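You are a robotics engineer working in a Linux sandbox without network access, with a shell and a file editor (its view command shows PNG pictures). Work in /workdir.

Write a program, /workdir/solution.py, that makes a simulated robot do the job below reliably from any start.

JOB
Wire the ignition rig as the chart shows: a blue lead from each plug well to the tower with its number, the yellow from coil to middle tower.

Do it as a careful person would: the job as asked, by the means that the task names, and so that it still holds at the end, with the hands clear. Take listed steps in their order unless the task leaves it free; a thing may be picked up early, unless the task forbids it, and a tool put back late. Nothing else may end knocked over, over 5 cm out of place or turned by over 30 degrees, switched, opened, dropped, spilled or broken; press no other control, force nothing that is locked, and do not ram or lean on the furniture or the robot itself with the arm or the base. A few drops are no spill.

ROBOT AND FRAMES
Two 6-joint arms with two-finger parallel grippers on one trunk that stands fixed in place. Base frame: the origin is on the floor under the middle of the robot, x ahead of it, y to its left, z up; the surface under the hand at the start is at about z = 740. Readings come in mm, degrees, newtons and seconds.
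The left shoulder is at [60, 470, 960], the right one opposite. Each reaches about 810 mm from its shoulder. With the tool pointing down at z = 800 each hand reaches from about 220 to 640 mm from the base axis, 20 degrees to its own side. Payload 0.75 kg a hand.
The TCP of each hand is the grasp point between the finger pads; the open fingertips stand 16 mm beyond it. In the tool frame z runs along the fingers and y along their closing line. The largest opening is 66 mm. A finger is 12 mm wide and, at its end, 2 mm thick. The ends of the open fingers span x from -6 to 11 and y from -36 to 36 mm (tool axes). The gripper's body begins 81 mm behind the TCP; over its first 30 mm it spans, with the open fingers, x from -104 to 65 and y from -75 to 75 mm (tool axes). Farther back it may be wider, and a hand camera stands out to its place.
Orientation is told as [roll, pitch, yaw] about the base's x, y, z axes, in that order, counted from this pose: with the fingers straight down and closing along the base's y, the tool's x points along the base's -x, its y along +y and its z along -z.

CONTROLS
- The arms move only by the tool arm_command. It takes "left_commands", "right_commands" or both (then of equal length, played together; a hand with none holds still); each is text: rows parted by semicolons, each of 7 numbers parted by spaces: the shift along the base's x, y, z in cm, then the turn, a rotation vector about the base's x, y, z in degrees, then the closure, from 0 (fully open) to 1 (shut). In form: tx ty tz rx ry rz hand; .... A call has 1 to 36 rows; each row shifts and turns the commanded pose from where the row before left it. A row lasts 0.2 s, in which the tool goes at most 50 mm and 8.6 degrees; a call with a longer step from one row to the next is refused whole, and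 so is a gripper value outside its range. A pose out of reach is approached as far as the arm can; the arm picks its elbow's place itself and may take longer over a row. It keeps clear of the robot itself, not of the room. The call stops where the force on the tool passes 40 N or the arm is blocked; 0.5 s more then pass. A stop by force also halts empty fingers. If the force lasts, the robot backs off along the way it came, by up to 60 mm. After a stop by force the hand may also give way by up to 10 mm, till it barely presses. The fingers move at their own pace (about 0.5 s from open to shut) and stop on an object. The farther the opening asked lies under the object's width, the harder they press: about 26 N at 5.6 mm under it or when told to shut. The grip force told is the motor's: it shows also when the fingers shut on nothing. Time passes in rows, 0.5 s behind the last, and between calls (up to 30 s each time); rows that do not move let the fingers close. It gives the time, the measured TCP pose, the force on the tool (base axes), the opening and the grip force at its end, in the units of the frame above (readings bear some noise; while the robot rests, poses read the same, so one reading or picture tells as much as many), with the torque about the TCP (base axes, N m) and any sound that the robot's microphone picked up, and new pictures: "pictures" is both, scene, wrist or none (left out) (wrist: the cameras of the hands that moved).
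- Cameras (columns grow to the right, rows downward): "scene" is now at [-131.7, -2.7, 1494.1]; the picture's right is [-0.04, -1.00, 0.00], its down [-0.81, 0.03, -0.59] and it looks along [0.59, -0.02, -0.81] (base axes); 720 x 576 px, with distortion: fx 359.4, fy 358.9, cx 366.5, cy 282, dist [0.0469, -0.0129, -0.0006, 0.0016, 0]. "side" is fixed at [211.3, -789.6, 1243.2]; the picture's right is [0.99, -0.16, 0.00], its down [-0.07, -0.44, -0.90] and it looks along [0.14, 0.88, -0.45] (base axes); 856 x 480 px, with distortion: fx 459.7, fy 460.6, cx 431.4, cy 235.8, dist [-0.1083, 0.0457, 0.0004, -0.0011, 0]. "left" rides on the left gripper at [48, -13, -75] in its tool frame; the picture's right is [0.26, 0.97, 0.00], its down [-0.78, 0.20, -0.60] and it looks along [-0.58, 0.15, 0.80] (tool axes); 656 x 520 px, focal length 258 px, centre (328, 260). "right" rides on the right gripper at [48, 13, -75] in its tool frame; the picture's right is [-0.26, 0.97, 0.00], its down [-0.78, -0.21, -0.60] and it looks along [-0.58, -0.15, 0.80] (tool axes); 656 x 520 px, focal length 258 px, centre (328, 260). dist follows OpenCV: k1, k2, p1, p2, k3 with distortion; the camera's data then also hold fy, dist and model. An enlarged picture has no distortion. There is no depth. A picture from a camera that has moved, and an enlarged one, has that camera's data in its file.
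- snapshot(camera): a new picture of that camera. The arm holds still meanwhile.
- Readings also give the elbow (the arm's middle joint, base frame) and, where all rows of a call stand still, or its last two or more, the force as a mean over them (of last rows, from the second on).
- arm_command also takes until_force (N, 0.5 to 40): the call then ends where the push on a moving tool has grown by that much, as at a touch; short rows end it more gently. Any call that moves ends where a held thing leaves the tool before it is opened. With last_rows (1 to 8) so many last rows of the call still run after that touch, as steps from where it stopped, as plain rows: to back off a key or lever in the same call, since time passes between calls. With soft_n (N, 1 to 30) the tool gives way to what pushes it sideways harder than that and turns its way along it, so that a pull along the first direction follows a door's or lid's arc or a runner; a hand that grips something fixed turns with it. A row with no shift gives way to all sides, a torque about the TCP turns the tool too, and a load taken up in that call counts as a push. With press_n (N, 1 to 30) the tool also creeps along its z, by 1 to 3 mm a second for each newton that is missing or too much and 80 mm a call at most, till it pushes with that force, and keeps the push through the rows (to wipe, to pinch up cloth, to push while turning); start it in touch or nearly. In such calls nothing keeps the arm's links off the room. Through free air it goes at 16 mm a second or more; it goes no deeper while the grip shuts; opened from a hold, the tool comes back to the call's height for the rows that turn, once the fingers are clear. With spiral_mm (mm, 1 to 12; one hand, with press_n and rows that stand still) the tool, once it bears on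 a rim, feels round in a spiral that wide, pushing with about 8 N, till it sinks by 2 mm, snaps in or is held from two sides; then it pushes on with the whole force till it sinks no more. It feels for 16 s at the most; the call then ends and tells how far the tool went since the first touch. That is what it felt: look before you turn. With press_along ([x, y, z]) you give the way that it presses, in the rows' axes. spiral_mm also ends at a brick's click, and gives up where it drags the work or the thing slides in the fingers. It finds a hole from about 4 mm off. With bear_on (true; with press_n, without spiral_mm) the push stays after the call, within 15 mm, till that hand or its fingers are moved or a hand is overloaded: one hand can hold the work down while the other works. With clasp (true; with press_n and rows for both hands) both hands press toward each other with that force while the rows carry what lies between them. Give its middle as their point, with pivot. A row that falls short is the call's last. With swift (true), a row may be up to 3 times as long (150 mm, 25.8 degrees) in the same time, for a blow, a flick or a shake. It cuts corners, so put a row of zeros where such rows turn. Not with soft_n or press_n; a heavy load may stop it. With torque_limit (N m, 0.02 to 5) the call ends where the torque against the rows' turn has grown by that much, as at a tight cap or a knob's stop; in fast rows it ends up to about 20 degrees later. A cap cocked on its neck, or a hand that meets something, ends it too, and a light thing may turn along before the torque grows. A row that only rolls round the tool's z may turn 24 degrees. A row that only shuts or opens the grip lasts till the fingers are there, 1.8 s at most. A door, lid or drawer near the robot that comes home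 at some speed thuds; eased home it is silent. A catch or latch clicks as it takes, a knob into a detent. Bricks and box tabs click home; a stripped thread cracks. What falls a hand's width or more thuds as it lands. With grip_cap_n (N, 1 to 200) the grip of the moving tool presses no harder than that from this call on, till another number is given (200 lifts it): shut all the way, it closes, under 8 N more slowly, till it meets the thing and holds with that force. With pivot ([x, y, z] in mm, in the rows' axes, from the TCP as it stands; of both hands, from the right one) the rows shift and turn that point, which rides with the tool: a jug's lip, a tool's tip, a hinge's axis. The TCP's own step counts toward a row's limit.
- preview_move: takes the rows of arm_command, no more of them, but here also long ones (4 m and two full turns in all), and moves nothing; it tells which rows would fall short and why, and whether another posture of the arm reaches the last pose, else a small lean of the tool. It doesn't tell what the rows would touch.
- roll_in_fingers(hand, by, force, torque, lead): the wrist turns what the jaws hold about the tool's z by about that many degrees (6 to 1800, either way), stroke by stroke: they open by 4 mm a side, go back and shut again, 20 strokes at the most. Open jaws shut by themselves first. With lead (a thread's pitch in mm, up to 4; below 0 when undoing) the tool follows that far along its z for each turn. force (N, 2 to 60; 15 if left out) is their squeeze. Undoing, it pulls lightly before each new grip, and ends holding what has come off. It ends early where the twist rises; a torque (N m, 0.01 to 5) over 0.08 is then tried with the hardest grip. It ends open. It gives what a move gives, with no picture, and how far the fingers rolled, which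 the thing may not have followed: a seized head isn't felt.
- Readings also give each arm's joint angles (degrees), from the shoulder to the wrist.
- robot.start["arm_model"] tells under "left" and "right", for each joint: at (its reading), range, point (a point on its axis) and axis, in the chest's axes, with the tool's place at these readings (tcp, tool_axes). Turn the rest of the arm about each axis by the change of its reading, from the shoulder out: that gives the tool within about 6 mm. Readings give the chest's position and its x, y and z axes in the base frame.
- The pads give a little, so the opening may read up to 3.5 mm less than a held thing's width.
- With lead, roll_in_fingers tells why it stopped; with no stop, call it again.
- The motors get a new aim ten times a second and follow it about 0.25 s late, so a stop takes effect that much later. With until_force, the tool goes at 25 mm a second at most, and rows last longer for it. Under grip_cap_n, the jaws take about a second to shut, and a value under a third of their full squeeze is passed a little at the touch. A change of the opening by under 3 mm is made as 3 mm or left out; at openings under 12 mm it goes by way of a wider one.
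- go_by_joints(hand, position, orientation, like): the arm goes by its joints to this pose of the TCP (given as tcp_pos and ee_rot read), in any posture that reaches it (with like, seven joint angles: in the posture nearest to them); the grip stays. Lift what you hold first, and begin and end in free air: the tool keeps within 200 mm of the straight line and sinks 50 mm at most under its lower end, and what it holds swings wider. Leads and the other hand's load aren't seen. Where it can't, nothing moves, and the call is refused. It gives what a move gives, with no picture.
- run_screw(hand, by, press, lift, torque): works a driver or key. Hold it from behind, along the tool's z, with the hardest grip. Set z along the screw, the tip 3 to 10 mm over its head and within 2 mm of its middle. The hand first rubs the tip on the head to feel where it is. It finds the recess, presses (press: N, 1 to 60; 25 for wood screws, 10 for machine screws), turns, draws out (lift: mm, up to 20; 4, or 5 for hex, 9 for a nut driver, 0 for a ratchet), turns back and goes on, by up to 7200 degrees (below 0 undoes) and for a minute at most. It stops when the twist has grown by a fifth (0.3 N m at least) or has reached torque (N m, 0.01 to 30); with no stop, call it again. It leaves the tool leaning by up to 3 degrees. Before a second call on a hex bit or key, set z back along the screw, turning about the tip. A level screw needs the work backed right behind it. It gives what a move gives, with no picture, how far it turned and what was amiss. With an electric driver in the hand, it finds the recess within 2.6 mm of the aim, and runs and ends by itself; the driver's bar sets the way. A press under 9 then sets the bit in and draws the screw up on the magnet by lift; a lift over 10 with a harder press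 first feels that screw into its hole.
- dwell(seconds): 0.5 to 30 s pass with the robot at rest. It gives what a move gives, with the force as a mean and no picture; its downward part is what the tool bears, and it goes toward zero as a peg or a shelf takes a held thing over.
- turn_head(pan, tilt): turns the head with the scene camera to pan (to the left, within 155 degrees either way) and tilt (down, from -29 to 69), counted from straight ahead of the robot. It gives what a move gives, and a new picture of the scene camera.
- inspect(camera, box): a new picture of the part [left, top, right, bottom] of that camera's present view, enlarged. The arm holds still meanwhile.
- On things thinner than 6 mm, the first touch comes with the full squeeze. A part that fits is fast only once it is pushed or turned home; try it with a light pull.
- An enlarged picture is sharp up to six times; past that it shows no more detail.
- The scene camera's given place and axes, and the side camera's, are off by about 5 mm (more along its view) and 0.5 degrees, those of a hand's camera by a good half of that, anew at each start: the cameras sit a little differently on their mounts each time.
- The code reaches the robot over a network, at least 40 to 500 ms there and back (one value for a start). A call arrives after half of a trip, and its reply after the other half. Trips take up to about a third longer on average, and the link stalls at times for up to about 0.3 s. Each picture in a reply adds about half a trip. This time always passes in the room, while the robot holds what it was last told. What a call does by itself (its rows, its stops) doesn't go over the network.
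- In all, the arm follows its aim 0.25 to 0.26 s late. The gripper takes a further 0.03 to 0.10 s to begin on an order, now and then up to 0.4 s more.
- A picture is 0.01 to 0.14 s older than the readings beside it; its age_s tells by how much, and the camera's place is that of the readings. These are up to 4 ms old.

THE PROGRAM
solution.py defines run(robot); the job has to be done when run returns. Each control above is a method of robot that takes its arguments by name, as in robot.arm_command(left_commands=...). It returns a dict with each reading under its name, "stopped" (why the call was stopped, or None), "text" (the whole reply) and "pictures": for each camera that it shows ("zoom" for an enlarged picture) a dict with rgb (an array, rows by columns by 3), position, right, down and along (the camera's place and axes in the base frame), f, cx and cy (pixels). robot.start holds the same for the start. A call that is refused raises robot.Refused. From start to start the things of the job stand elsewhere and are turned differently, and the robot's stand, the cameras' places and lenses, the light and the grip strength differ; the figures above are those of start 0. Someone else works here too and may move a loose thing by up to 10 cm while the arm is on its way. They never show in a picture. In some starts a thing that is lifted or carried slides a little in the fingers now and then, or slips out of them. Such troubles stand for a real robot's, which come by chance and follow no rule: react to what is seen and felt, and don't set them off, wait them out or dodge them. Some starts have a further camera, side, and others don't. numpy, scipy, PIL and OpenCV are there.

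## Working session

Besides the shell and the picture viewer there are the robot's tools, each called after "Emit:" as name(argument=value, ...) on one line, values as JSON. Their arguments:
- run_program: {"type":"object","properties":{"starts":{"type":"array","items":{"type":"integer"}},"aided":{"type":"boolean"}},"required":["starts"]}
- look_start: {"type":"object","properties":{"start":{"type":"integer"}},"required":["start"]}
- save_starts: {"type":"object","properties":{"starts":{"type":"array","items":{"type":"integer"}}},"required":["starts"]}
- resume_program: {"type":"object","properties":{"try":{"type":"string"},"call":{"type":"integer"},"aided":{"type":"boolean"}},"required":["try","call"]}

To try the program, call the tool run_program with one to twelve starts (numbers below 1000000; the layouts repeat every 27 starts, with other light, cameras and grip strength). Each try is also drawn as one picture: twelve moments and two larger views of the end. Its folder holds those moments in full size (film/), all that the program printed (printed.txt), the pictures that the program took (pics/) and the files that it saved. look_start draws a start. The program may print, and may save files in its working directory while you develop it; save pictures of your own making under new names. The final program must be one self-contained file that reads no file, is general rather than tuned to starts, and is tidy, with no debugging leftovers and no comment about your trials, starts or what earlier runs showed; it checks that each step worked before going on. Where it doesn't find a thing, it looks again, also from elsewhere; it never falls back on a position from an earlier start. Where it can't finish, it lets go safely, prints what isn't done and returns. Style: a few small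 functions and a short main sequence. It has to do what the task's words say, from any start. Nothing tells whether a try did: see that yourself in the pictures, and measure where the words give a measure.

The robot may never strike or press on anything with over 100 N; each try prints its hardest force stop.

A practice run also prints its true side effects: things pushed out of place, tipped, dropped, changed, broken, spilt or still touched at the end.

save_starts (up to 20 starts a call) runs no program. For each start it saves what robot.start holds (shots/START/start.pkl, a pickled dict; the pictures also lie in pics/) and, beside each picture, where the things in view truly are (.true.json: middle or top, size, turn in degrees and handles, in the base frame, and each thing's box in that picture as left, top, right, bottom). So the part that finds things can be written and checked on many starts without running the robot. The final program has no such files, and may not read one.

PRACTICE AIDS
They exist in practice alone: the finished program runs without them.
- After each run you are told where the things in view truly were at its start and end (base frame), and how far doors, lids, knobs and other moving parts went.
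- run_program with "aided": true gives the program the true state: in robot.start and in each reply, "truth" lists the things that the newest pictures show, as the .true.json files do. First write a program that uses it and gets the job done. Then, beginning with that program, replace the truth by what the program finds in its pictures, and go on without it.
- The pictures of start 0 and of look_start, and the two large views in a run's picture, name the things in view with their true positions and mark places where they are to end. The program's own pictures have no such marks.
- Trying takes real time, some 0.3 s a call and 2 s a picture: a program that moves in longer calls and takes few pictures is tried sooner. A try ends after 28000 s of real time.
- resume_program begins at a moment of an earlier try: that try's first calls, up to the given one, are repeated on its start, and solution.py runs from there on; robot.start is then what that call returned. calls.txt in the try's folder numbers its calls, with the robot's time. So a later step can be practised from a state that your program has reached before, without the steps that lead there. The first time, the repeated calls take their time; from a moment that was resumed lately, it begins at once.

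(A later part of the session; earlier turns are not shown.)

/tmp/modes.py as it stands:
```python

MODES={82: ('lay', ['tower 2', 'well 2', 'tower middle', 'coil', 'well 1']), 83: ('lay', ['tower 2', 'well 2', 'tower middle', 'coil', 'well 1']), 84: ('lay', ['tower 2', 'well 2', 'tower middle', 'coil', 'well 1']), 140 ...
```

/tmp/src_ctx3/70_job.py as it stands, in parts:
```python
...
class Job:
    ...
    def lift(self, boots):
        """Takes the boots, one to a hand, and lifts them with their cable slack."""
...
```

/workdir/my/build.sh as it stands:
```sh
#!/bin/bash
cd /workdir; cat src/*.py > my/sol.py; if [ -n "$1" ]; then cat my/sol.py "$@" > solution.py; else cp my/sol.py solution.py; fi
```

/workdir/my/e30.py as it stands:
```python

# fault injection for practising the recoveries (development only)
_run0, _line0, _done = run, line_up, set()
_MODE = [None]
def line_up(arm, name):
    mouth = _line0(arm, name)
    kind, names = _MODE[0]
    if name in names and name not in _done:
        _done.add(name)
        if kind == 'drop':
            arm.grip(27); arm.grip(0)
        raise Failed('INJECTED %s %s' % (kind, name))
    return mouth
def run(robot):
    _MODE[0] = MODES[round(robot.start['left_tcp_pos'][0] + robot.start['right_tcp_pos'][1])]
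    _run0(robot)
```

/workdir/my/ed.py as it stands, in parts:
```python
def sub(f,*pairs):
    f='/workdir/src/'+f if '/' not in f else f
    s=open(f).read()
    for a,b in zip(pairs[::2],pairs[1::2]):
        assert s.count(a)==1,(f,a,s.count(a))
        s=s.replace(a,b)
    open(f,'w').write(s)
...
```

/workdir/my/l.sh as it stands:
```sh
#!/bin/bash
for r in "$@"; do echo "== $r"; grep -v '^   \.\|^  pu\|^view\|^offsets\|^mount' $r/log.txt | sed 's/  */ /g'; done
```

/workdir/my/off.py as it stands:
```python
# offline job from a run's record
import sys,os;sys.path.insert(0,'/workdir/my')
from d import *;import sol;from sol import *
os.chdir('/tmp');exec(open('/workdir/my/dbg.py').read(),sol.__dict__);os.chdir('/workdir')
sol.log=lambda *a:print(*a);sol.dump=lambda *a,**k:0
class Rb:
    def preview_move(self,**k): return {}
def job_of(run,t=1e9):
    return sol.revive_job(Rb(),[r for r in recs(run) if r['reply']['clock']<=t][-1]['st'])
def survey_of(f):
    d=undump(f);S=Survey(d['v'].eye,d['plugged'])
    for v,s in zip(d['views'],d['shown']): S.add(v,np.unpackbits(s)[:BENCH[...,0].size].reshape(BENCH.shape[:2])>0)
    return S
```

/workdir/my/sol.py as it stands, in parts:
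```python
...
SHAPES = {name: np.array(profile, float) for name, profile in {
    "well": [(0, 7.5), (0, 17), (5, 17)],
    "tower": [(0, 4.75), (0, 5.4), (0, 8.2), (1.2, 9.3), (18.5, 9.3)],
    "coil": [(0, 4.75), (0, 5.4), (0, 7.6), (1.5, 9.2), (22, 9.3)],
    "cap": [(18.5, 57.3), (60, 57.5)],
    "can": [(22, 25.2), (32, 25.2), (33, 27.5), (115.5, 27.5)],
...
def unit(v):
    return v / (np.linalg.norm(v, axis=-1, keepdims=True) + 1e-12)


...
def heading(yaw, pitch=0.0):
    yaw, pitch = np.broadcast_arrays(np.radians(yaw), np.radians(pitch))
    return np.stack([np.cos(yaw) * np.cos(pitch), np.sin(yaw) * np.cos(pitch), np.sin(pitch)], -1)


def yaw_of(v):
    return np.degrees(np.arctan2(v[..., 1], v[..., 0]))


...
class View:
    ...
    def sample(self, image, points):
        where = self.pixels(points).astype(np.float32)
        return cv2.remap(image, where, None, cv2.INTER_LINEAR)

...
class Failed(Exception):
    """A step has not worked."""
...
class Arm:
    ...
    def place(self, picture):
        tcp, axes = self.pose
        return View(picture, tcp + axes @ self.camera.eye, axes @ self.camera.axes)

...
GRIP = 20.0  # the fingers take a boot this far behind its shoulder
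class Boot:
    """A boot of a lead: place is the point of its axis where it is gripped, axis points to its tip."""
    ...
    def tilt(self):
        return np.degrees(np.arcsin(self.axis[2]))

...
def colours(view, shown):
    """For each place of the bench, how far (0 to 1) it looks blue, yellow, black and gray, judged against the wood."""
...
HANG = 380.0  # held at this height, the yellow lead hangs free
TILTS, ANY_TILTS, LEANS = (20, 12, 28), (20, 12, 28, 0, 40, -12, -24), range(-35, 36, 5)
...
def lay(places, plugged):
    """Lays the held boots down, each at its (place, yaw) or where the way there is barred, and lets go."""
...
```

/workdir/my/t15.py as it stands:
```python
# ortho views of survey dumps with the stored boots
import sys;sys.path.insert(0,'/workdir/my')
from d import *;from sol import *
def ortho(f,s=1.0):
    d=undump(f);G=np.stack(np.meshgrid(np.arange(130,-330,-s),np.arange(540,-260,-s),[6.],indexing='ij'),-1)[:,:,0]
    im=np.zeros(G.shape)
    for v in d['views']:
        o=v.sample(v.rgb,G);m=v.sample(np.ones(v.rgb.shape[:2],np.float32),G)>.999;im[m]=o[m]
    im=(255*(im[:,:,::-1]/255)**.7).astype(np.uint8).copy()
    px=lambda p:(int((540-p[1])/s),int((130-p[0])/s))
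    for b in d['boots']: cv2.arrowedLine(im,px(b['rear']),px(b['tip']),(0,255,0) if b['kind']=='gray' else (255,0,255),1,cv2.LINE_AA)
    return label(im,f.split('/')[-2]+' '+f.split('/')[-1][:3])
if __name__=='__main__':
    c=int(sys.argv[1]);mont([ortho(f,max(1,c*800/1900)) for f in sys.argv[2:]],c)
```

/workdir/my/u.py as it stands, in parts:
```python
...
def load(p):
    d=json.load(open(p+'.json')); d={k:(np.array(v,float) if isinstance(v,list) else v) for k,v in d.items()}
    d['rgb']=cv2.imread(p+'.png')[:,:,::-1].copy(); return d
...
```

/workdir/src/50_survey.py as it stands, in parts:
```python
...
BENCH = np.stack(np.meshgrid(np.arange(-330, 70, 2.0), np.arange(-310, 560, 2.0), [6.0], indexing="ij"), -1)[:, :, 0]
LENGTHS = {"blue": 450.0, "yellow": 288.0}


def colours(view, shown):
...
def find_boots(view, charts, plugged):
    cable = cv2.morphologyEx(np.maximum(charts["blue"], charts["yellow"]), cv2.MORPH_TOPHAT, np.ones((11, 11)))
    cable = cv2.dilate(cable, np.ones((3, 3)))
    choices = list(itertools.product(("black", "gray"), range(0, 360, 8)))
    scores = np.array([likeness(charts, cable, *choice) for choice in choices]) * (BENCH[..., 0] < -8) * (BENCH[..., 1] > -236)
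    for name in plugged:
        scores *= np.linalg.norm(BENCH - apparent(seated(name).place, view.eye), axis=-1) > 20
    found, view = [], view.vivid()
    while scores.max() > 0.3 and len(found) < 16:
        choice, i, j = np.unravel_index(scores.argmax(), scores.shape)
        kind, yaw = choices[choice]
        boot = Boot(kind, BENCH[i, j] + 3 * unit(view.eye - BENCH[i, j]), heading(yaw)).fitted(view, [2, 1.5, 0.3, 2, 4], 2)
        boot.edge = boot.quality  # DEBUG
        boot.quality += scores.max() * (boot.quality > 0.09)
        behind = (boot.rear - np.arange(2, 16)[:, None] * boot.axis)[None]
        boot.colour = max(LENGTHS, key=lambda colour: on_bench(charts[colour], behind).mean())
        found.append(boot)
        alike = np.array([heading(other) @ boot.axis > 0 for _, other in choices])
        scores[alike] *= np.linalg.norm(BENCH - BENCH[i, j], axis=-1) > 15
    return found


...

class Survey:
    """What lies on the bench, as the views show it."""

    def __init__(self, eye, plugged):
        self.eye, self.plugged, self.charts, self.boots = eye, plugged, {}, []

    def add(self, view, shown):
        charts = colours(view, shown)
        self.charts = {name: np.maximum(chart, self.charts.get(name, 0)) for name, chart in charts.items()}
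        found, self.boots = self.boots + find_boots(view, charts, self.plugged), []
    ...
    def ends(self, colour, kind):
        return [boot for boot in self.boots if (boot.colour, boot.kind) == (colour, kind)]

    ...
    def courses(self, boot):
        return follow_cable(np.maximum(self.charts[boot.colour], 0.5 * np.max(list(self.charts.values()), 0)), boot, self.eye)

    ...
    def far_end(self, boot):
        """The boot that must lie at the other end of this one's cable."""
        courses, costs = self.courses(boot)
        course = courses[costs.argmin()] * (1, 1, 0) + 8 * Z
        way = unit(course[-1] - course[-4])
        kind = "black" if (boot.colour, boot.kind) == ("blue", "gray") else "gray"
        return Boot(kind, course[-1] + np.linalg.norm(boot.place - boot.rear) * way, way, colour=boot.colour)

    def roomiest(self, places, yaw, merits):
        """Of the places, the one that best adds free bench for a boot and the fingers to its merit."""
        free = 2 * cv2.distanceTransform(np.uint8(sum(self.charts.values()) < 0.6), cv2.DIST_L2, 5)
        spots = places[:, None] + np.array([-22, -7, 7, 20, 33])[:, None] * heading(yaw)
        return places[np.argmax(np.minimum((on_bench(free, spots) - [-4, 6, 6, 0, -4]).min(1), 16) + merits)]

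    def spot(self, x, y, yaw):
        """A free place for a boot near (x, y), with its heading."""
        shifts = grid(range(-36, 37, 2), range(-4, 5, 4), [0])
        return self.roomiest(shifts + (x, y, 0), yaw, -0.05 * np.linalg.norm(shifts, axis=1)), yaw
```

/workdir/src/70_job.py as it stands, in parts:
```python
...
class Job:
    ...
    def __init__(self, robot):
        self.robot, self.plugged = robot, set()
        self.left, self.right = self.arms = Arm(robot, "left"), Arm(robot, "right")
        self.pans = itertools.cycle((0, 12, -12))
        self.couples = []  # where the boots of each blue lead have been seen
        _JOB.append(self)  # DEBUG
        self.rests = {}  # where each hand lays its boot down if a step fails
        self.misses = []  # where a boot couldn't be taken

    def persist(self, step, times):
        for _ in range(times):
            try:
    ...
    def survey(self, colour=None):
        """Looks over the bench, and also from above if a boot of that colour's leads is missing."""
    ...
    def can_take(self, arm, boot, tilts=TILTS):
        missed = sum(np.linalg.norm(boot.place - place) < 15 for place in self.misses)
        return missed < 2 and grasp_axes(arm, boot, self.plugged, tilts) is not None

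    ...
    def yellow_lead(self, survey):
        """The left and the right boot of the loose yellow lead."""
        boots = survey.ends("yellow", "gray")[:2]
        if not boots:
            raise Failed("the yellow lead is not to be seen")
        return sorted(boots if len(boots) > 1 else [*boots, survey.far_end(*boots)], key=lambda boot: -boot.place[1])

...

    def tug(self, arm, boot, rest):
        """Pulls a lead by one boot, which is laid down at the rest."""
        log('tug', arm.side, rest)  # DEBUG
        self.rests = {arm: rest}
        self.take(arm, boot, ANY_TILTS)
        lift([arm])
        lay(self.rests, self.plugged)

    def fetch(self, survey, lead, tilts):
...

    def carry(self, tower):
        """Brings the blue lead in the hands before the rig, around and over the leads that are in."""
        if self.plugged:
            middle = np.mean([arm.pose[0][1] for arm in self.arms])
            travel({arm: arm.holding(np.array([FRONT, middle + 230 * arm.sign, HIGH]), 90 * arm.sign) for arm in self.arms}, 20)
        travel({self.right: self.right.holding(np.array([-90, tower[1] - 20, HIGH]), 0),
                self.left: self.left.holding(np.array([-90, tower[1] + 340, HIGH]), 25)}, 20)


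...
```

View /workdir/my/a.png

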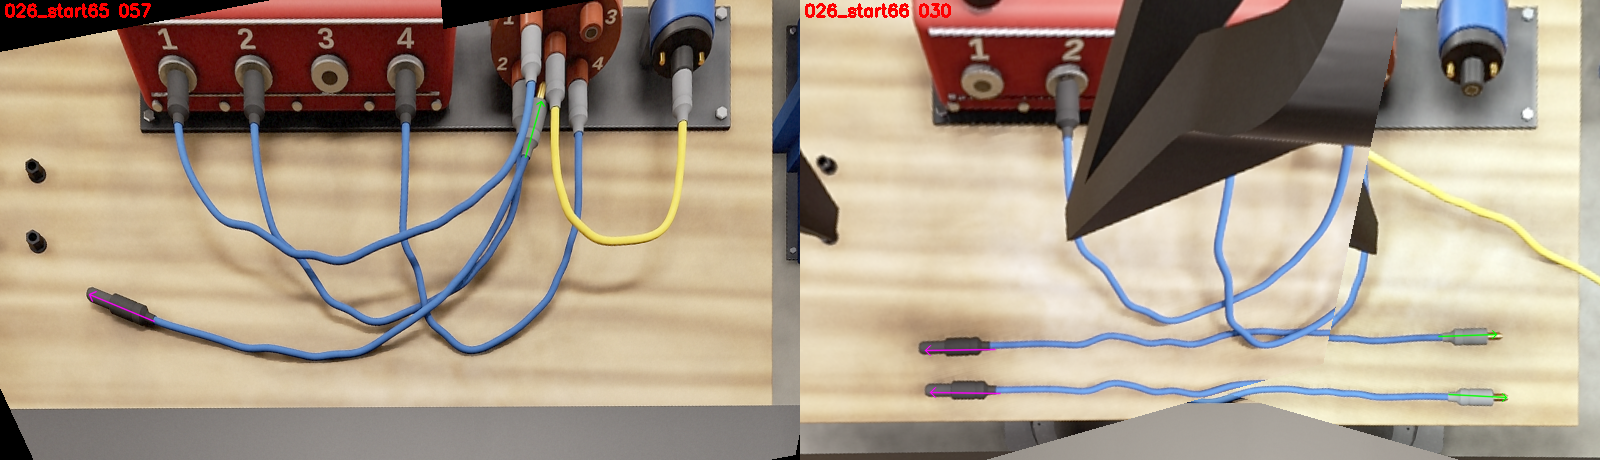

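```bash
cd /workdir && cat my/ed.py my/modes.py && grep -h "^take" runs/02[346]*/log.txt | sed 's/  */ /g' | tr -d '[]' | awk '$3=="right" && $6<-225 {print}' | cut -c1-110
```

```text
def sub(f,*pairs):
    f='/workdir/src/'+f if '/' not in f else f
    s=open(f).read()
    for a,b in zip(pairs[::2],pairs[1::2]):
        assert s.count(a)==1,(f,a,s.count(a))
        s=s.replace(a,b)
    open(f,'w').write(s)
def cut(f,a,b,new):
    f='/workdir/src/'+f
    s=open(f).read();i=s.index(a);j=s.index(b,i) if b else len(s)
    open(f,'w').write(s[:i]+new+s[j:])
import sys,pickle
M=eval(sys.argv[1]);out={}
for n,m in M.items():
    s=pickle.load(open(f'/workdir/shots/{n}/start.pkl','rb'));k=round(s['left_tcp_pos'][0]+s['right_tcp_pos'][1])
    for d in (-1,0,1):
        assert k+d not in out,n
        out[k+d]=m
open('/tmp/modes.py','w').write('\nMODES=%r\n'%out)
take 28 right gray -129.2 -260.5 0.1 off -6. -1.6 -7.9 yaw -92 pitch -16 q 0.39 -0.0, -0.08, -1.0
take 39 right gray -122. -259.1 -0.6 off  2. -2.7 -8.6 yaw -89 pitch -16 q 0.43 0.0, -0.08, -1.0
take 29 right gray -127.1 -261.9 -0.2 off  3.6 -4. -8.2 yaw -90 pitch -15 q 0.42 -0.0, -0.09, -1.0
take 30 right gray -114.4 -258.1 -4.3 off  3.5 -2.8 -12.3 yaw -88 pitch -16 q 0.41 0.0, -0.07, -1.0
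take 33 right gray -108.4 -259.5 -3.2 off  2.8 -2.5 -11.2 yaw -86 pitch -17 q 0.38 0.0, -0.06, -1.0
take 30 right gray -130.9 -259.6 -0.5 off  2.9 -3. -8.5 yaw -90 pitch -15 q 0.38 -0.0, -0.09, -1.0
take 28 right gray -122.3 -259. -0.7 off  2.1 -3.4 -8.7 yaw -90 pitch -15 q 0.41 0.0, -0.09, -1.0
take 30 right gray -123. -259.8 -1.8 off  0.2 -4.5 -9.8 yaw -92 pitch -14 q 0.40 -0.0, -0.11, -0.99
take 26 right gray -124.2 -258.9 -0.9 off  0.2 -0.6 -8.9 yaw -90 pitch -15 q 0.40 0.0, -0.09, -1.0
take 28 right gray -130.9 -250.4 1.6 off  2. -0.8 -6.4 yaw -87 pitch -12 q 0.42 0.01, -0.13, -0.99
take 28 right gray -124.4 -260.8 -1.3 off  6.6 -3.2 -9.3 yaw -92 pitch -15 q 0.42 -0.0, -0.09, -1.0
take 48 right gray -118.6 -259.4 -1.6 off 10.4 -0.1 -9.6 yaw -84 pitch -19 q 0.41 0.0, -0.01, -1.0
take 51 right gray -129.8 -250.9 2.7 off  7.3 3.9 -5.3 yaw -79 pitch -17 q 0.39 0.01, -0.06, -1.0
take 40 right gray -129.2 -259.6 -0.6 off  5.9 -5.4 -8.6 yaw -92 pitch -15 q 0.41 -0.0, -0.08, -1.0
take 40 right gray -118.6 -260.4 -3.3 off  11.1 -1.8 -11.3 yaw -83 pitch -17 q 0.40 0.01, -0.05, -1.0
take 43 right gray -127. -251.1 1.5 off  6.6 0.9 -6.5 yaw -79 pitch -14 q 0.41 0.02, -0.1, -0.99
take 28 right gray -128.9 -259.8 -1.1 off  0.4 -1.5 -9.1 yaw -91 pitch -14 q 0.40 -0.0, -0.1, -0.99
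take 36 right gray -126. -258.9 -1.3 off  7.1 -3.8 -9.3 yaw -91 pitch -16 q 0.43 -0.0, -0.07, -1.0
take 39 right gray -123.9 -249. 3.7 off  4.8 -1. -4.3 yaw -83 pitch -12 q 0.43 0.02, -0.14, -0.99
```

```bash
cd /workdir && cat > /tmp/p.py <<'E'
import sys;sys.path.insert(0,'my')
from ed import *
sub('50_survey.py','''class Survey:
''','''def boot_beyond(end, way, kind, colour):
    """The boot at the end of a cable that runs that way. Past the bench's right edge it hangs down."""
    yaw = yaw_of(way)
    x, y, _ = end - (GRIP + SHAPES[kind][0, 0]) * heading(yaw)
    over = max(0, EDGE - y)
    return Boot(kind, (x, y, 8 - over ** 2 / 160), heading(yaw, -0.4 * over), colour=colour)


class Survey:
''','''LENGTHS = {"blue": 450.0, "yellow": 288.0}
''','''LENGTHS = {"blue": 450.0, "yellow": 288.0}
EDGE = -220.0  # to the right of this, a boot tips over the bench's edge
''','''        course = courses[costs.argmin()] * (1, 1, 0) + 8 * Z
        way = unit(course[-1] - course[-4])
        kind = "black" if (boot.colour, boot.kind) == ("blue", "gray") else "gray"
        return Boot(kind, course[-1] + np.linalg.norm(boot.place - boot.rear) * way, way, colour=boot.colour)
''','''        course = courses[costs.argmin()]
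        kind = "black" if (boot.colour, boot.kind) == ("blue", "gray") else "gray"
        return boot_beyond(course[-1], course[-1] - course[-4], kind, boot.colour)

    def overhanging(self, colour):
        """The boot, if any, at the end of a cable that runs over the bench's right edge."""
        cable = BENCH[(self.charts[colour] > 0.7) & (BENCH[..., 0] < -20) & (BENCH[..., 1] < EDGE)]
        if len(cable) < 12:
            return []
        end = cable[cable[:, 1] < cable[:, 1].min() + 3].mean(0)
        return [boot_beyond(end, end - cable.mean(0), "gray", colour)]
''','(BENCH[..., 1] > -236)','(BENCH[..., 1] > EDGE - 16)')
sub('70_job.py','''        boots = survey.ends("yellow", "gray")[:2]
''','''        boots = survey.ends("yellow", "gray")[:2] or survey.overhanging("yellow")
''','''    def tug(self, arm, boot, rest):
        """Pulls a lead by one boot, which is laid down at the rest."""''','''    def tug(self, arm, boot, rest, height=130.0):
        """Pulls a lead by one boot, which is lifted that high and laid down at the rest."""''','''        lift([arm])
        lay(self.rests, self.plugged)
''','''        lift([arm], height)
        lay(self.rests, self.plugged)
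''','''        else:
            self.misses = []
            raise Failed("no blue lead can be taken")
''','''        else:
            self.pull_free(survey, leads)
''','''    def carry(self, tower):''','''    def pull_free(self, survey, leads):
        """Lifts one boot of a blue lead so high that the other comes away from where it can't be taken."""
        for arm, boot in (choice for lead in leads for choice in zip(self.arms, lead)):
            if self.can_take(arm, boot, ANY_TILTS):
                self.tug(arm, boot, survey.spot(-225, 120 + 310 * arm.sign, 90 * arm.sign), HANG)
                return
        self.misses = []
        raise Failed("no blue lead can be taken")

    def carry(self, tower):''')
E
python3 /tmp/p.py && my/build.sh my/dbg.py && cat > my/t25.py <<'E'
from off import *
for f in sys.argv[1:]:
    S=survey_of(f)
    print([(b.place.round(),yaw_of(b.axis).round(),b.tilt().round()) for b in S.overhanging('yellow')])
E
cd my && python3 t25.py /workdir/runs/026_start66/03[012]_survey.pkl /workdir/runs/026_start63/039_survey.pkl /workdir/runs/026_start63/035_survey.pkl /workdir/runs/024_start35/011_survey.pkl
```

```text
[(array([-213., -309.,  -41.]), np.float64(-136.0), np.float64(-35.0))]
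[(array([-213., -309.,  -41.]), np.float64(-136.0), np.float64(-35.0))]
[(array([-213., -308.,  -41.]), np.float64(-137.0), np.float64(-35.0))]
[(array([-146., -304.,  -36.]), np.float64(-104.0), np.float64(-34.0))]
[]
[]
```

```bash
cd /workdir && cat > my/t26.py <<'E'
from off import *
ims=[]
for f in sys.argv[1:]:
    S=survey_of(f)
    for v,s in S.views[:1]+S.views[2:3]:
        im=v.sample(v.rgb,BENCH)[:, :120][::-1,::-1]; c=colours(v,s)['yellow'][:, :120][::-1,::-1]
        ims+=[im.astype(np.uint8),np.dstack([c*255]*3).astype(np.uint8)]
cv2.imwrite('/workdir/my/a.png',cv2.resize(np.hstack(ims),None,fx=2,fy=2)[...,::-1])
E
cd my && python3 t26.py /workdir/runs/026_start66/030_survey.pkl /workdir/runs/026_start63/039_survey.pkl
```

```text
(no output)
```

View /workdir/my/a.png

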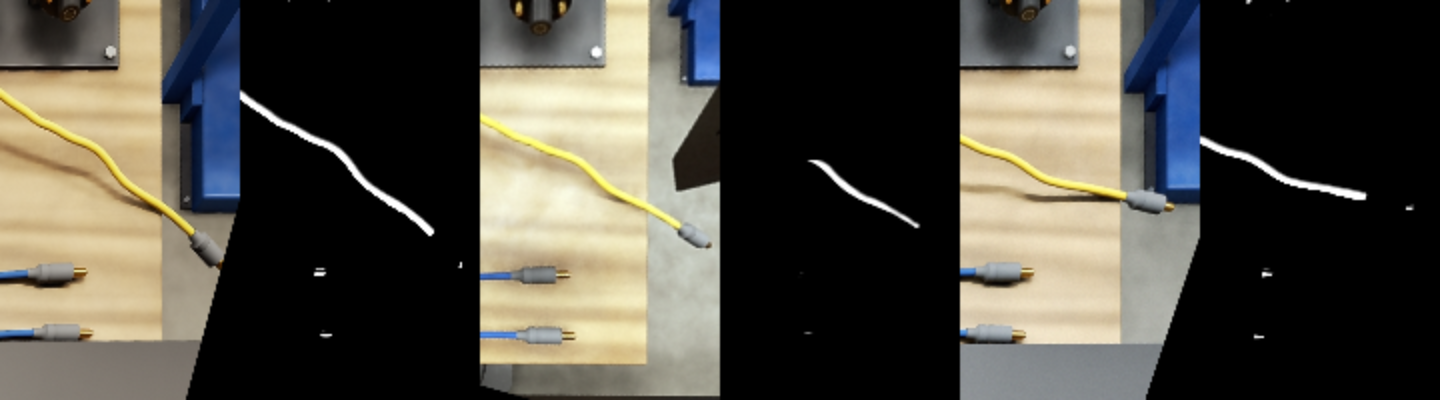

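```bash
cd /workdir && cat > /tmp/p.py <<'E'
import sys;sys.path.insert(0,'my')
from ed import *
sub('50_survey.py','''        cable = BENCH[(self.charts[colour] > 0.7) & (BENCH[..., 0] < -20) & (BENCH[..., 1] < EDGE)]
        if len(cable) < 12:
            return []
''','''        _, parts, sizes, _ = cv2.connectedComponentsWithStats(np.uint8(self.charts[colour] > 0.5))
        cable = BENCH[(parts > 0) & (sizes[parts, cv2.CC_STAT_AREA] > 80) & (BENCH[..., 1] < EDGE + 15)]
        if len(cable) < 12:
            return []
''')
sub('/workdir/my/e30.py',"MODES[round(robot.start['left_tcp_pos'][0] + robot.start['right_tcp_pos'][1])]","MODES.get(round(robot.start['left_tcp_pos'][0] + robot.start['right_tcp_pos'][1]), ('', []))")
E
python3 /tmp/p.py && my/build.sh my/dbg.py && cd my && python3 t25.py /workdir/runs/026_start66/03[012]_survey.pkl /workdir/runs/026_start63/039_survey.pkl /workdir/runs/026_start63/035_survey.pkl /workdir/runs/024_start35/011_survey.pkl; cd ..; python3 my/modes.py "{66:('drop',['tower middle','tower 3']),65:('drop',['tower 1'])}" && my/build.sh my/dbg.py /tmp/modes.py my/e30.py; cat /tmp/modes.py; python3 -c "
import pickle
for n in (1,55,82,8,62,7,61,4,58,13,67):
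    s=pickle.load(open(f'/workdir/shots/{n}/start.pkl','rb'));print(n,round(s['left_tcp_pos'][0]+s['right_tcp_pos'][1]),end='; ')"
```

```text
[(array([-167., -288.,  -21.]), np.float64(-116.0), np.float64(-27.0))]
[(array([-167., -288.,  -21.]), np.float64(-116.0), np.float64(-27.0))]
[(array([-166., -290.,  -23.]), np.float64(-114.0), np.float64(-28.0))]
[(array([-131., -259.,   -1.]), np.float64(-99.0), np.float64(-15.0))]
[]
[]

MODES={78: ('drop', ['tower middle', 'tower 3']), 79: ('drop', ['tower middle', 'tower 3']), 80: ('drop', ['tower middle', 'tower 3']), 199: ('drop', ['tower 1']), 200: ('drop', ['tower 1']), 201: ('drop', ['tower 1'])}
1 77; 55 51; 82 83; 8 159; 62 148; 7 170; 61 143; 4 76; 58 158; 13 182; 67 279; 
```

Emit:
run_program(starts=[65,66,28,35,55,82])

```text
start 65: the program ran to its end; ended at 1021 s after 829 calls; force stops 6, the hardest at 50 N; side effects: none; picture: runs/027_start65/film.png
truly, at the start (base frame, mm): ignition lead middle [260.0, 69.0, 745.0]; plug boot middle [250.0, 324.0, 749.0], turned -174.0 degrees; tower boot middle [268.0, -180.0, 748.0], turned 1.0 degrees; ignition lead middle [290.0, -34.0, 745.0]; plug boot middle [296.0, 221.0, 749.0], turned -178.0 degrees; tower boot middle [284.0, -283.0, 748.0], turned -2.0 degrees; ignition lead middle [331.0, -23.0, 745.0]; plug boot middle [331.0, 232.0, 749.0], turned -176.0 degrees; tower boot middle [331.0, -273.0, 748.0], turned -1.0 degrees; ignition lead middle [378.0, 8.0, 745.0]; plug boot middle [373.0, 263.0, 749.0], turned -175.0 degrees; tower boot middle [383.0, -242.0, 748.0], turned 1.0 degrees; coil lead middle [436.0, 67.0, 745.0]; tower boot middle [440.0, 236.0, 748.0], turned -1.0 degrees; tower boot middle [432.0,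 -103.0, 748.0], turned 179.0 degrees; flange nut middle [385.0, 380.0, 746.0], turned -90.0 degrees
truly, at the end (base frame, mm): ignition lead middle [375.0, 60.0, 814.0]; plug boot middle [486.0, 220.0, 802.0], turned -88.0 degrees; tower boot middle [480.0, -98.0, 844.0], turned -96.0 degrees; ignition lead middle [363.0, -18.0, 830.0]; plug boot middle [486.0, 80.0, 802.0], turned -90.0 degrees; tower boot middle [480.0, -151.0, 845.0], turned -91.0 degrees; ignition lead middle [377.0, -92.0, 814.0]; plug boot middle [486.0, 10.0, 802.0], turned 100.0 degrees; tower boot middle [480.0, -151.0, 791.0], turned 101.0 degrees; ignition lead middle [363.0, 26.0, 772.0]; plug boot middle [486.0, 150.0, 802.0], turned -84.0 degrees; tower boot middle [480.0, -99.0, 792.0], turned 100.0 degrees; coil lead middle [388.0, -193.0, 803.0]; tower boot middle [479.0, -244.0, 802.0], turned 88.0 degrees; tower boot middle [480.0, -126.0, 818.0], turned -90.0 degrees; flange nut middle [385.0, 430.0, 746.0], turned -90.0 degrees
Setback: INJECTED drop tower 1.
Setback: a boot doesn't lie where it seemed to.
Setback: a boot has slipped out of the fingers.
Setback: a hand was stopped on its way.
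Setback: a hand was stopped on its way.
Setback: a boot sits badly in the fingers.
All five leads are plugged in.

start 66: the program ran to its end; ended at 1382 s after 935 calls; force stops 2, the hardest at 42 N; side effects: none; picture: runs/027_start66/film.png
truly, at the start (base frame, mm): ignition lead middle [229.0, -7.0, 745.0]; plug boot middle [230.0, 248.0, 749.0], turned -177.0 degrees; tower boot middle [227.0, -256.0, 748.0], turned -1.0 degrees; ignition lead middle [280.0, -1.0, 745.0]; plug boot middle [274.0, 254.0, 749.0], turned -175.0 degrees; tower boot middle [287.0, -251.0, 748.0], turned 1.0 degrees; ignition lead middle [322.0, -44.0, 745.0]; plug boot middle [314.0, 211.0, 749.0], turned -174.0 degrees; tower boot middle [331.0, -294.0, 748.0], turned 1.0 degrees; ignition lead middle [424.0, -20.0, 745.0]; plug boot middle [422.0, 235.0, 749.0], turned -176.0 degrees; tower boot middle [426.0, -270.0, 748.0], turned 0.0 degrees; coil lead middle [455.0, -20.0, 745.0]; tower boot middle [458.0, 149.0, 748.0], turned -1.0 degrees; tower boot middle [453.0, -190.0, 748.0], turned 179.0 degrees; flange nut middle [385.0, 380.0, 746.0], turned -90.0 degrees
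truly, at the end (base frame, mm): ignition lead middle [357.0, -37.0, 809.0]; plug boot middle [486.0, 80.0, 802.0], turned -90.0 degrees; tower boot middle [480.0, -151.0, 844.0], turned -90.0 degrees; ignition lead middle [377.0, 60.0, 804.0]; plug boot middle [486.0, 220.0, 802.0], turned 87.0 degrees; tower boot middle [480.0, -98.0, 844.0], turned 103.0 degrees; ignition lead middle [353.0, -69.0, 773.0]; plug boot middle [486.0, 10.0, 802.0], turned -84.0 degrees; tower boot middle [480.0, -151.0, 792.0], turned 97.0 degrees; ignition lead middle [362.0, 28.0, 774.0]; plug boot middle [486.0, 150.0, 802.0], turned 87.0 degrees; tower boot middle [480.0, -99.0, 791.0], turned -103.0 degrees; coil lead middle [389.0, -193.0, 805.0]; tower boot middle [479.0, -125.0, 818.0], turned -89.0 degrees; tower boot middle [480.0, -245.0, 802.0], turned -90.0 degrees; flange nut middle [385.0, 430.0, 746.0], turned -90.0 degrees
Setback: INJECTED drop tower middle.
Setback: INJECTED drop tower 3.
Setback: the fingers have missed a boot.
Setback: a hand was stopped on its way.
Setback: a boot doesn't lie where it seemed to.
All five leads are plugged in.

start 28: the program ran to its end; ended at 911 s after 630 calls; force stops 2, the hardest at 50 N; side effects: none; picture: runs/027_start28/film.png
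truly, at the start (base frame, mm): ignition lead middle [283.0, -52.0, 745.0]; plug boot middle [273.0, 203.0, 749.0], turned -174.0 degrees; tower boot middle [293.0, -301.0, 748.0], turned 2.0 degrees; ignition lead middle [349.0, 64.0, 745.0]; plug boot middle [369.0, 317.0, 749.0], turned -11.0 degrees; tower boot middle [364.0, -184.0, 748.0], turned 13.0 degrees; ignition lead middle [415.0, -103.0, 749.0]; plug boot middle [526.0, 122.0, 759.0], turned -82.0 degrees; tower boot middle [372.0, -345.0, 748.0], turned 180.0 degrees; ignition lead middle [510.0, -91.0, 745.0]; plug boot middle [508.0, 164.0, 749.0], turned 4.0 degrees; tower boot middle [479.0, -337.0, 748.0], turned 168.0 degrees; coil lead middle [594.0, -108.0, 768.0]; tower boot middle [466.0, -3.0, 749.0], turned -137.0 degrees; tower boot middle [727.0, -185.0, 830.0], turned 67.0 degrees
truly, at the end (base frame, mm): ignition lead middle [408.0, -85.0, 809.0]; plug boot middle [536.0, 30.0, 802.0], turned -85.0 degrees; tower boot middle [530.0, -201.0, 844.0], turned 136.0 degrees; ignition lead middle [401.0, -116.0, 786.0]; plug boot middle [536.0, -40.0, 802.0], turned 91.0 degrees; tower boot middle [530.0, -201.0, 792.0], turned 94.0 degrees; ignition lead middle [427.0, 7.0, 800.0]; plug boot middle [536.0, 170.0, 802.0], turned -90.0 degrees; tower boot middle [530.0, -149.0, 844.0], turned -91.0 degrees; ignition lead middle [412.0, -22.0, 773.0]; plug boot middle [536.0, 100.0, 802.0], turned 89.0 degrees; tower boot middle [530.0, -149.0, 791.0], turned -114.0 degrees; coil lead middle [440.0, -236.0, 804.0]; tower boot middle [530.0, -295.0, 802.0], turned -90.0 degrees; tower boot middle [530.0, -175.0, 818.0], turned -91.0 degrees; large tappet middle [310.0, 435.0, 754.0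], turned -90.0 degrees
Setback: a boot sits badly in the fingers.
All five leads are plugged in.

start 35: the program ran to its end; ended at 787 s after 579 calls; force stops 0; side effects: none; picture: runs/027_start35/film.png
truly, at the start (base frame, mm): ignition lead middle [241.0, -19.0, 745.0]; plug boot middle [252.0, 236.0, 749.0], turned -179.0 degrees; tower boot middle [231.0, -268.0, 748.0], turned -3.0 degrees; ignition lead middle [297.0, -64.0, 745.0]; plug boot middle [293.0, 191.0, 749.0], turned -175.0 degrees; tower boot middle [301.0, -314.0, 748.0], turned 0.0 degrees; ignition lead middle [430.0, -26.0, 745.0]; plug boot middle [444.0, 229.0, 749.0], turned -179.0 degrees; tower boot middle [417.0, -275.0, 748.0], turned 179.0 degrees; ignition lead middle [381.0, -1.0, 745.0]; plug boot middle [394.0, 254.0, 749.0], turned -179.0 degrees; tower boot middle [370.0, -250.0, 748.0], turned -3.0 degrees; coil lead middle [439.0, -48.0, 748.0]; tower boot middle [405.0, 118.0, 749.0], turned 12.0 degrees; tower boot middle [452.0, -216.0, 748.0], turned -178.0 degrees; flange nut middle [385.0, 380.0, 746.0], turned -90.0 degrees
truly, at the end (base frame, mm): ignition lead middle [358.0, -34.0, 808.0]; plug boot middle [486.0, 80.0, 802.0], turned 92.0 degrees; tower boot middle [480.0, -151.0, 844.0], turned -91.0 degrees; ignition lead middle [378.0, 59.0, 802.0]; plug boot middle [486.0, 220.0, 802.0], turned -80.0 degrees; tower boot middle [480.0, -98.0, 844.0], turned 114.0 degrees; ignition lead middle [362.0, 28.0, 776.0]; plug boot middle [486.0, 150.0, 802.0], turned 90.0 degrees; tower boot middle [480.0, -99.0, 792.0], turned -94.0 degrees; ignition lead middle [352.0, -69.0, 774.0]; plug boot middle [486.0, 10.0, 802.0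], turned 76.0 degrees; tower boot middle [480.0, -151.0, 792.0], turned 98.0 degrees; coil lead middle [390.0, -186.0, 803.0]; tower boot middle [480.0, -245.0, 802.0], turned 94.0 degrees; tower boot middle [480.0, -125.0, 818.0], turned -91.0 degrees; flange nut middle [385.0, 430.0, 746.0], turned -90.0 degrees
All five leads are plugged in.

start 55: the program ran to its end; ended at 891 s after 662 calls; force stops 1, the hardest at 45 N; side effects: none; picture: runs/027_start55/film.png
truly, at the start (base frame, mm): ignition lead middle [283.0, -52.0, 745.0]; plug boot middle [273.0, 203.0, 749.0], turned -174.0 degrees; tower boot middle [293.0, -301.0, 748.0], turned 2.0 degrees; ignition lead middle [349.0, 64.0, 745.0]; plug boot middle [369.0, 317.0, 749.0], turned -11.0 degrees; tower boot middle [364.0, -184.0, 748.0], turned 13.0 degrees; ignition lead middle [415.0, -103.0, 749.0]; plug boot middle [526.0, 122.0, 759.0], turned -82.0 degrees; tower boot middle [372.0, -345.0, 748.0], turned 180.0 degrees; ignition lead middle [510.0, -91.0, 745.0]; plug boot middle [508.0, 164.0, 749.0], turned 4.0 degrees; tower boot middle [479.0, -337.0, 748.0], turned 168.0 degrees; coil lead middle [594.0, -108.0, 768.0]; tower boot middle [466.0, -3.0, 749.0], turned -137.0 degrees; tower boot middle [727.0, -185.0, 830.0], turned 67.0 degrees; flange nut middle [435.0, 330.0, 746.0], turned -90.0 degrees
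truly, at the end (base frame, mm): ignition lead middle [408.0, -85.0, 808.0]; plug boot middle [536.0, 30.0, 802.0], turned -87.0 degrees; tower boot middle [530.0, -201.0, 844.0], turned -178.0 degrees; ignition lead middle [428.0, 9.0, 801.0]; plug boot middle [536.0, 170.0, 802.0], turned -83.0 degrees; tower boot middle [530.0, -149.0, 844.0], turned -146.0 degrees; ignition lead middle [404.0, -127.0, 780.0]; plug boot middle [536.0, -40.0, 802.0], turned 90.0 degrees; tower boot middle [530.0, -201.0, 792.0], turned 76.0 degrees; ignition lead middle [412.0, -23.0, 775.0]; plug boot middle [536.0, 100.0, 802.0], turned 89.0 degrees; tower boot middle [530.0, -149.0, 792.0], turned -127.0 degrees; coil lead middle [440.0, -235.0, 802.0]; tower boot middle [530.0, -295.0, 802.0], turned 90.0 degrees; tower boot middle [530.0, -175.0, 818.0], turned -93.0 degrees; large tappet middle [310.0, 435.0, 754.0], turned -90.0 degrees
Setback: the fingers have missed a boot.
All five leads are plugged in.

start 82: the program ran to its end; ended at 901 s after 673 calls; force stops 0; side effects: none; picture: runs/027_start82/film.png
truly, at the start (base frame, mm): ignition lead middle [283.0, -52.0, 745.0]; plug boot middle [273.0, 203.0, 749.0], turned -174.0 degrees; tower boot middle [293.0, -301.0, 748.0], turned 2.0 degrees; ignition lead middle [349.0, 64.0, 745.0]; plug boot middle [369.0, 317.0, 749.0], turned -11.0 degrees; tower boot middle [364.0, -184.0, 748.0], turned 13.0 degrees; ignition lead middle [415.0, -103.0, 749.0]; plug boot middle [526.0, 122.0, 759.0], turned -82.0 degrees; tower boot middle [372.0, -345.0, 748.0], turned 180.0 degrees; ignition lead middle [510.0, -91.0, 745.0]; plug boot middle [508.0, 164.0, 749.0], turned 4.0 degrees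; tower boot middle [479.0, -337.0, 748.0], turned 168.0 degrees; coil lead middle [594.0, -108.0, 768.0]; tower boot middle [466.0, -3.0, 749.0], turned -137.0 degrees; tower boot middle [727.0, -185.0, 830.0], turned 67.0 degrees
truly, at the end (base frame, mm): ignition lead middle [408.0, -86.0, 808.0]; plug boot middle [536.0, 30.0, 802.0], turned -89.0 degrees; tower boot middle [530.0, -201.0, 844.0], turned 99.0 degrees; ignition lead middle [429.0, 9.0, 802.0]; plug boot middle [536.0, 170.0, 802.0], turned 85.0 degrees; tower boot middle [530.0, -149.0, 844.0], turned 91.0 degrees; ignition lead middle [404.0, -127.0, 775.0]; plug boot middle [536.0, -40.0, 802.0], turned -90.0 degrees; tower boot middle [530.0, -201.0, 791.0], turned -114.0 degrees; ignition lead middle [412.0, -22.0, 775.0]; plug boot middle [536.0, 100.0, 802.0], turned 90.0 degrees; tower boot middle [530.0, -149.0, 792.0], turned 93.0 degrees; coil lead middle [440.0, -236.0, 802.0]; tower boot middle [530.0, -295.0, 802.0], turned 90.0 degrees; tower boot middle [530.0, -175.0, 818.0], turned 94.0 degrees; large tappet middle [310.0, 435.0, 754.0], turned -90.0 degrees
Setback: a boot sits badly in the fingers.
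All five leads are plugged in.
```

```bash
cd /workdir && rm -rf src_027 && cp -r src src_027; for s in 28 55; do my/l.sh runs/027_start$s | grep -B4 -A2 "EVENT\|missed" | cut -c1-200; done; for s in 65 66; do my/l.sh runs/027_start$s | grep -B1 "EVENT" | cut -c1-150; done
```

```text
check 2
survey 24 4 bg(-194,42)-83 bb(-270,367)90 yg(-119,164)93 yg(-119,-165)-90 bg(-249,-122)-86 bg(-168,68)-73 bb(-163,534)83 bb(-178,557)82
doubts [[36.2, -1.9, 40.1], [-3.2, 35.2, 5.3], [5.2, 39.4, -2.8]]
take 25 left black [-184.7 552. 10.8] off [-6.1 -5.7 2.4] yaw 82 pitch 1 q 0.40 [0.05, 0.35, -0.94]
EVENT 368.5 {'stopped': 'stopped in row 1 (left hand): the force on the tool passed its limit at 50 N (the readings are from after the stop); the commanded pose is now the 
EVENT 371.6 {'stopped': 'stopped in row 1 (left hand): the force on the tool passed its limit at 47 N (the readings are from after the stop); the commanded pose is now the 
held [ 7.2 6.9 21.9] 9.20
take 26 right gray [-170.1 68.4 9.3] off [-1.3 -0.1 0.9] yaw -76 pitch 1 q 0.32 [0.09, -0.35, -0.93]
held [ 4.2 -3.1 16.1] 10.20
sight 27 tower 4 held [ 3.3 -0.6 16.2] tilt 20 dtip [-0.8 -0.9 0.3] 0.40 socket [ 0.2 -0.1 -0.2] 0.26 gap 15.20
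SNAP 11 [14.8 0.3 -0.3] [15.7 0.6 -0.7]
EVENT 441.7 {'stopped': 'stopped in row 1 (left hand): the held thing left the tool; the commanded pose is now the measured one'}
sight 28 well 4 held [-7.4 -1.6 24.1] tilt -24 dtip [-13.4 -1.6 -31.8] 0.18 socket [-0. -0. -0.] 0.00 gap 0.00
TROUBLE a boot sits badly in the fingers
lane [-228. -95. 0.]
tug left (array([-213., 434., 0.]), 90)
take 12 left gray [-74.2 167.5 10.3] off [-2.2 -0.3 2.1] yaw 132 pitch -2 q 0.27 [0.13, -0.48, -0.87]
held [ 2.4 1.3 12.4] 9.90
EVENT 99.3 {'heard': 'thud'}
survey 13 2 bb(-35,340)67 yg(-131,139)-43 bg(-68,-133)-72 bb(-176,481)79 yg(-217,438)83 bg(-178,-4)-82 bg(-148,-95)-86 bb(-156,394)88 bg(-250,-121)-87 bb(-269,367)91
doubts [[2.5, 28.4, 9.3, 25.6], [35.0, 0.0, 20.8, 28.9], [13.6, 22.0, 2.8, 22.0], [34.4, 26.6, 18.8, -1.6]]
--
doubts [[25.3, -1.7], [-1.5, 21.7]]
take 39 left black [-180.5 480.3 9.3] off [-3.2 -0.6 1. ] yaw 82 pitch 1 q 0.45 [0.05, 0.35, -0.94]
held [ 3.1 -0.2 9.1] 11.40
take 40 right gray [-182.8 -6. 8.4] off [-3.2 0.6 0.2] yaw -86 pitch -25 q 0.27 [-0.01, 0.09, -1.0]
EVENT 634.4 {'stopped': 'stopped in row 1 (right hand): the force on the tool passed its limit at 45 N (the readings are from after the stop); the commanded pose is now the
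held [-1.7 -3.6 17.5] 16.00
TROUBLE the fingers have missed a boot
survey 41 2 bg(-181,-98)-89 bg(-249,-121)-87 bb(-269,367)91 bb(-160,390)87
doubts [[8.2, -1.6], [2.4, 15.5]]
held [2.1 2.5 7.3] 10.30
EVENT 749.0 {'heard': 'thud'}
--
held [ 1.7 -2.3 10.5] 10.30
EVENT 797.1 {'stopped': 'stopped in row 4 (right hand): the force on the tool passed its limit at 46 N (the readings are from after the stop); the com
TROUBLE a hand was stopped on its way
EVENT 798.3 {'stopped': 'stopped in row 3 (right hand): the force on the tool passed its limit at 49 N (the readings are from after the stop); the com
--
held [ 3. -1.9 10.3] 10.30
EVENT 839.0 {'stopped': 'stopped in row 3 (right hand): the force on the tool passed its limit at 50 N (the readings are from after the stop); the com
TROUBLE a hand was stopped on its way
EVENT 840.3 {'stopped': 'stopped in row 3 (right hand): the force on the tool passed its limit at 50 N (the readings are from after the stop); the com
--
take 57 right gray [-144.7 -114.2 -4.8] off [ 3. -13.3 -13.2] yaw -84 pitch -25 q 0.24 [-0.01, 0.08, -1.0]
EVENT 875.2 {'stopped': 'stopped in row 1 (right hand): the force on the tool passed its limit at 45 N (the readings are from after the stop); the com
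EVENT 878.5 {'stopped': 'stopped in row 1 (right hand): the force on the tool passed its limit at 48 N (the readings are from after the stop); the com
held [ 2.3 -1.4 8.3] 14.10
EVENT 1104.8 {'stopped': 'stopped in row 5 (right hand): the force on the tool passed its limit at 42 N (the readings are from after the stop); the co
TROUBLE a hand was stopped on its way
EVENT 1108.5 {'heard': 'pop, thud'}
EVENT 1110.1 {'stopped': 'stopped in row 2 (right hand): the force on the tool passed its limit at 40 N (the readings are from after the stop); the co
```

```bash
cd /workdir && my/l.sh runs/027_start28 | grep -v "^doubts\|^held" | head -32 | cut -c1-210; python3 my/t15.py 2 $(ls runs/027_start28/*survey.pkl | head -6)
```

```text
== runs/027_start28
head [ 540.3 -174.5 738.6] [ 0. 0. -0.1] 0.45
survey 11 4 bb(-270,367)91 yg(-72,167)134 bb(-176,482)79 bg(-61,-158)-98 bg(-178,-5)-81 bg(-249,-122)-87 bg(-169,-166)-89 bb(-34,328)90 bb(-12,290)54
covers 0.82
lane [-228. -95. 0.]
tug left (array([-213., 434., 0.]), 90)
take 12 left gray [-74.7 168.1 11.3] off [-2.5 0.2 3. ] yaw 139 pitch -15 q 0.28 [0.14, -0.53, -0.84]
survey 13 2 yg(-227,427)105 yg(-125,113)-69 bg(-168,68)-73 bb(-270,367)91 bg(-58,-154)-85 bg(-193,43)-81 bg(-249,-122)-87 bb(-35,333)80
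covers 0.93
lane [-124. -25. 0.]
take 14 left gray [-232.1 427.1 10. ] off [-4.9 -0.7 1.7] yaw 105 pitch -1 q 0.41 [-0.09, 0.31, -0.95]
take 15 right gray [-128.5 114.4 9.2] off [-3.1 0.6 0.8] yaw -69 pitch 1 q 0.41 [0.12, -0.33, -0.93]
survey 16 2 yg(-120,303)87 bb(-270,367)91 bg(-168,68)-73 yg(-121,-26)-89 bg(-194,43)-81 bg(-58,-154)-85 bg(-249,-122)-86 bb(-35,333)80
covers 0.00
tug right (array([-121.4, -165. , 0. ]), -90)
take 17 right gray [-123.5 -26.1 9.8] off [-2. 0.4 1.5] yaw -90 pitch 1 q 0.41 [0.0, -0.36, -0.93]
survey 18 2 bg(-168,68)-73 bb(-270,367)90 yg(-119,164)93 bg(-58,-154)-84 bg(-194,43)-81 yg(-119,-165)-90 bg(-249,-122)-86 bb(-35,333)80
covers 0.00
survey 19 4 bg(-169,66)-75 bg(-195,41)-84 bb(-270,367)90 yg(-119,164)92 bg(-58,-154)-85 yg(-119,-165)-90 bg(-249,-122)-87 bb(-35,333)80 bb(-163,534)83 bb(-179,556)83
take 20 left black [-40.4 331.5 10.2] off [-5.2 -2.2 2. ] yaw 82 pitch 1 q 0.36 [0.44, 0.15, -0.88]
take 21 right gray [ -61.2 -153.2 10.4] off [-2.7 1.4 2.2] yaw -87 pitch 1 q 0.42 [0.02, -0.36, -0.93]
sight 22 tower 2 held [ 4.4 -0.5 8.8] tilt 21 dtip [ 0.5 -0.5 -0.6] 0.39 socket [ 0.5 0.1 -0.8] 0.25 gap 15.50
SNAP 17 [14.9 0.6 0.5] [15.4 0.2 -0.3]
sight 23 well 2 held [ 1.7 1.1 14.8] tilt 12 dtip [0.2 1.4 0.7] 0.37 socket [ 0.6 0.8 -0.6] 0.21 gap 17.50
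SNAP 11 [24. 0.3 -1. ] [25.6 0.2 -1.9]
check 2
survey 24 4 bg(-194,42)-83 bb(-270,367)90 yg(-119,164)93 yg(-119,-165)-90 bg(-249,-122)-86 bg(-168,68)-73 bb(-163,534)83 bb(-178,557)82
take 25 left black [-184.7 552. 10.8] off [-6.1 -5.7 2.4] yaw 82 pitch 1 q 0.40 [0.05, 0.35, -0.94]
EVENT 368.5 {'stopped': 'stopped in row 1 (left hand): the force on the tool passed its limit at 50 N (the readings are from after the stop); the commanded pose is now the 
EVENT 371.6 {'stopped': 'stopped in row 1 (left hand): the force on the tool passed its limit at 47 N (the readings are from after the stop); the commanded pose is now the 
take 26 right gray [-170.1 68.4 9.3] off [-1.3 -0.1 0.9] yaw -76 pitch 1 q 0.32 [0.09, -0.35, -0.93]
sight 27 tower 4 held [ 3.3 -0.6 16.2] tilt 20 dtip [-0.8 -0.9 0.3] 0.40 socket [ 0.2 -0.1 -0.2] 0.26 gap 15.20
```

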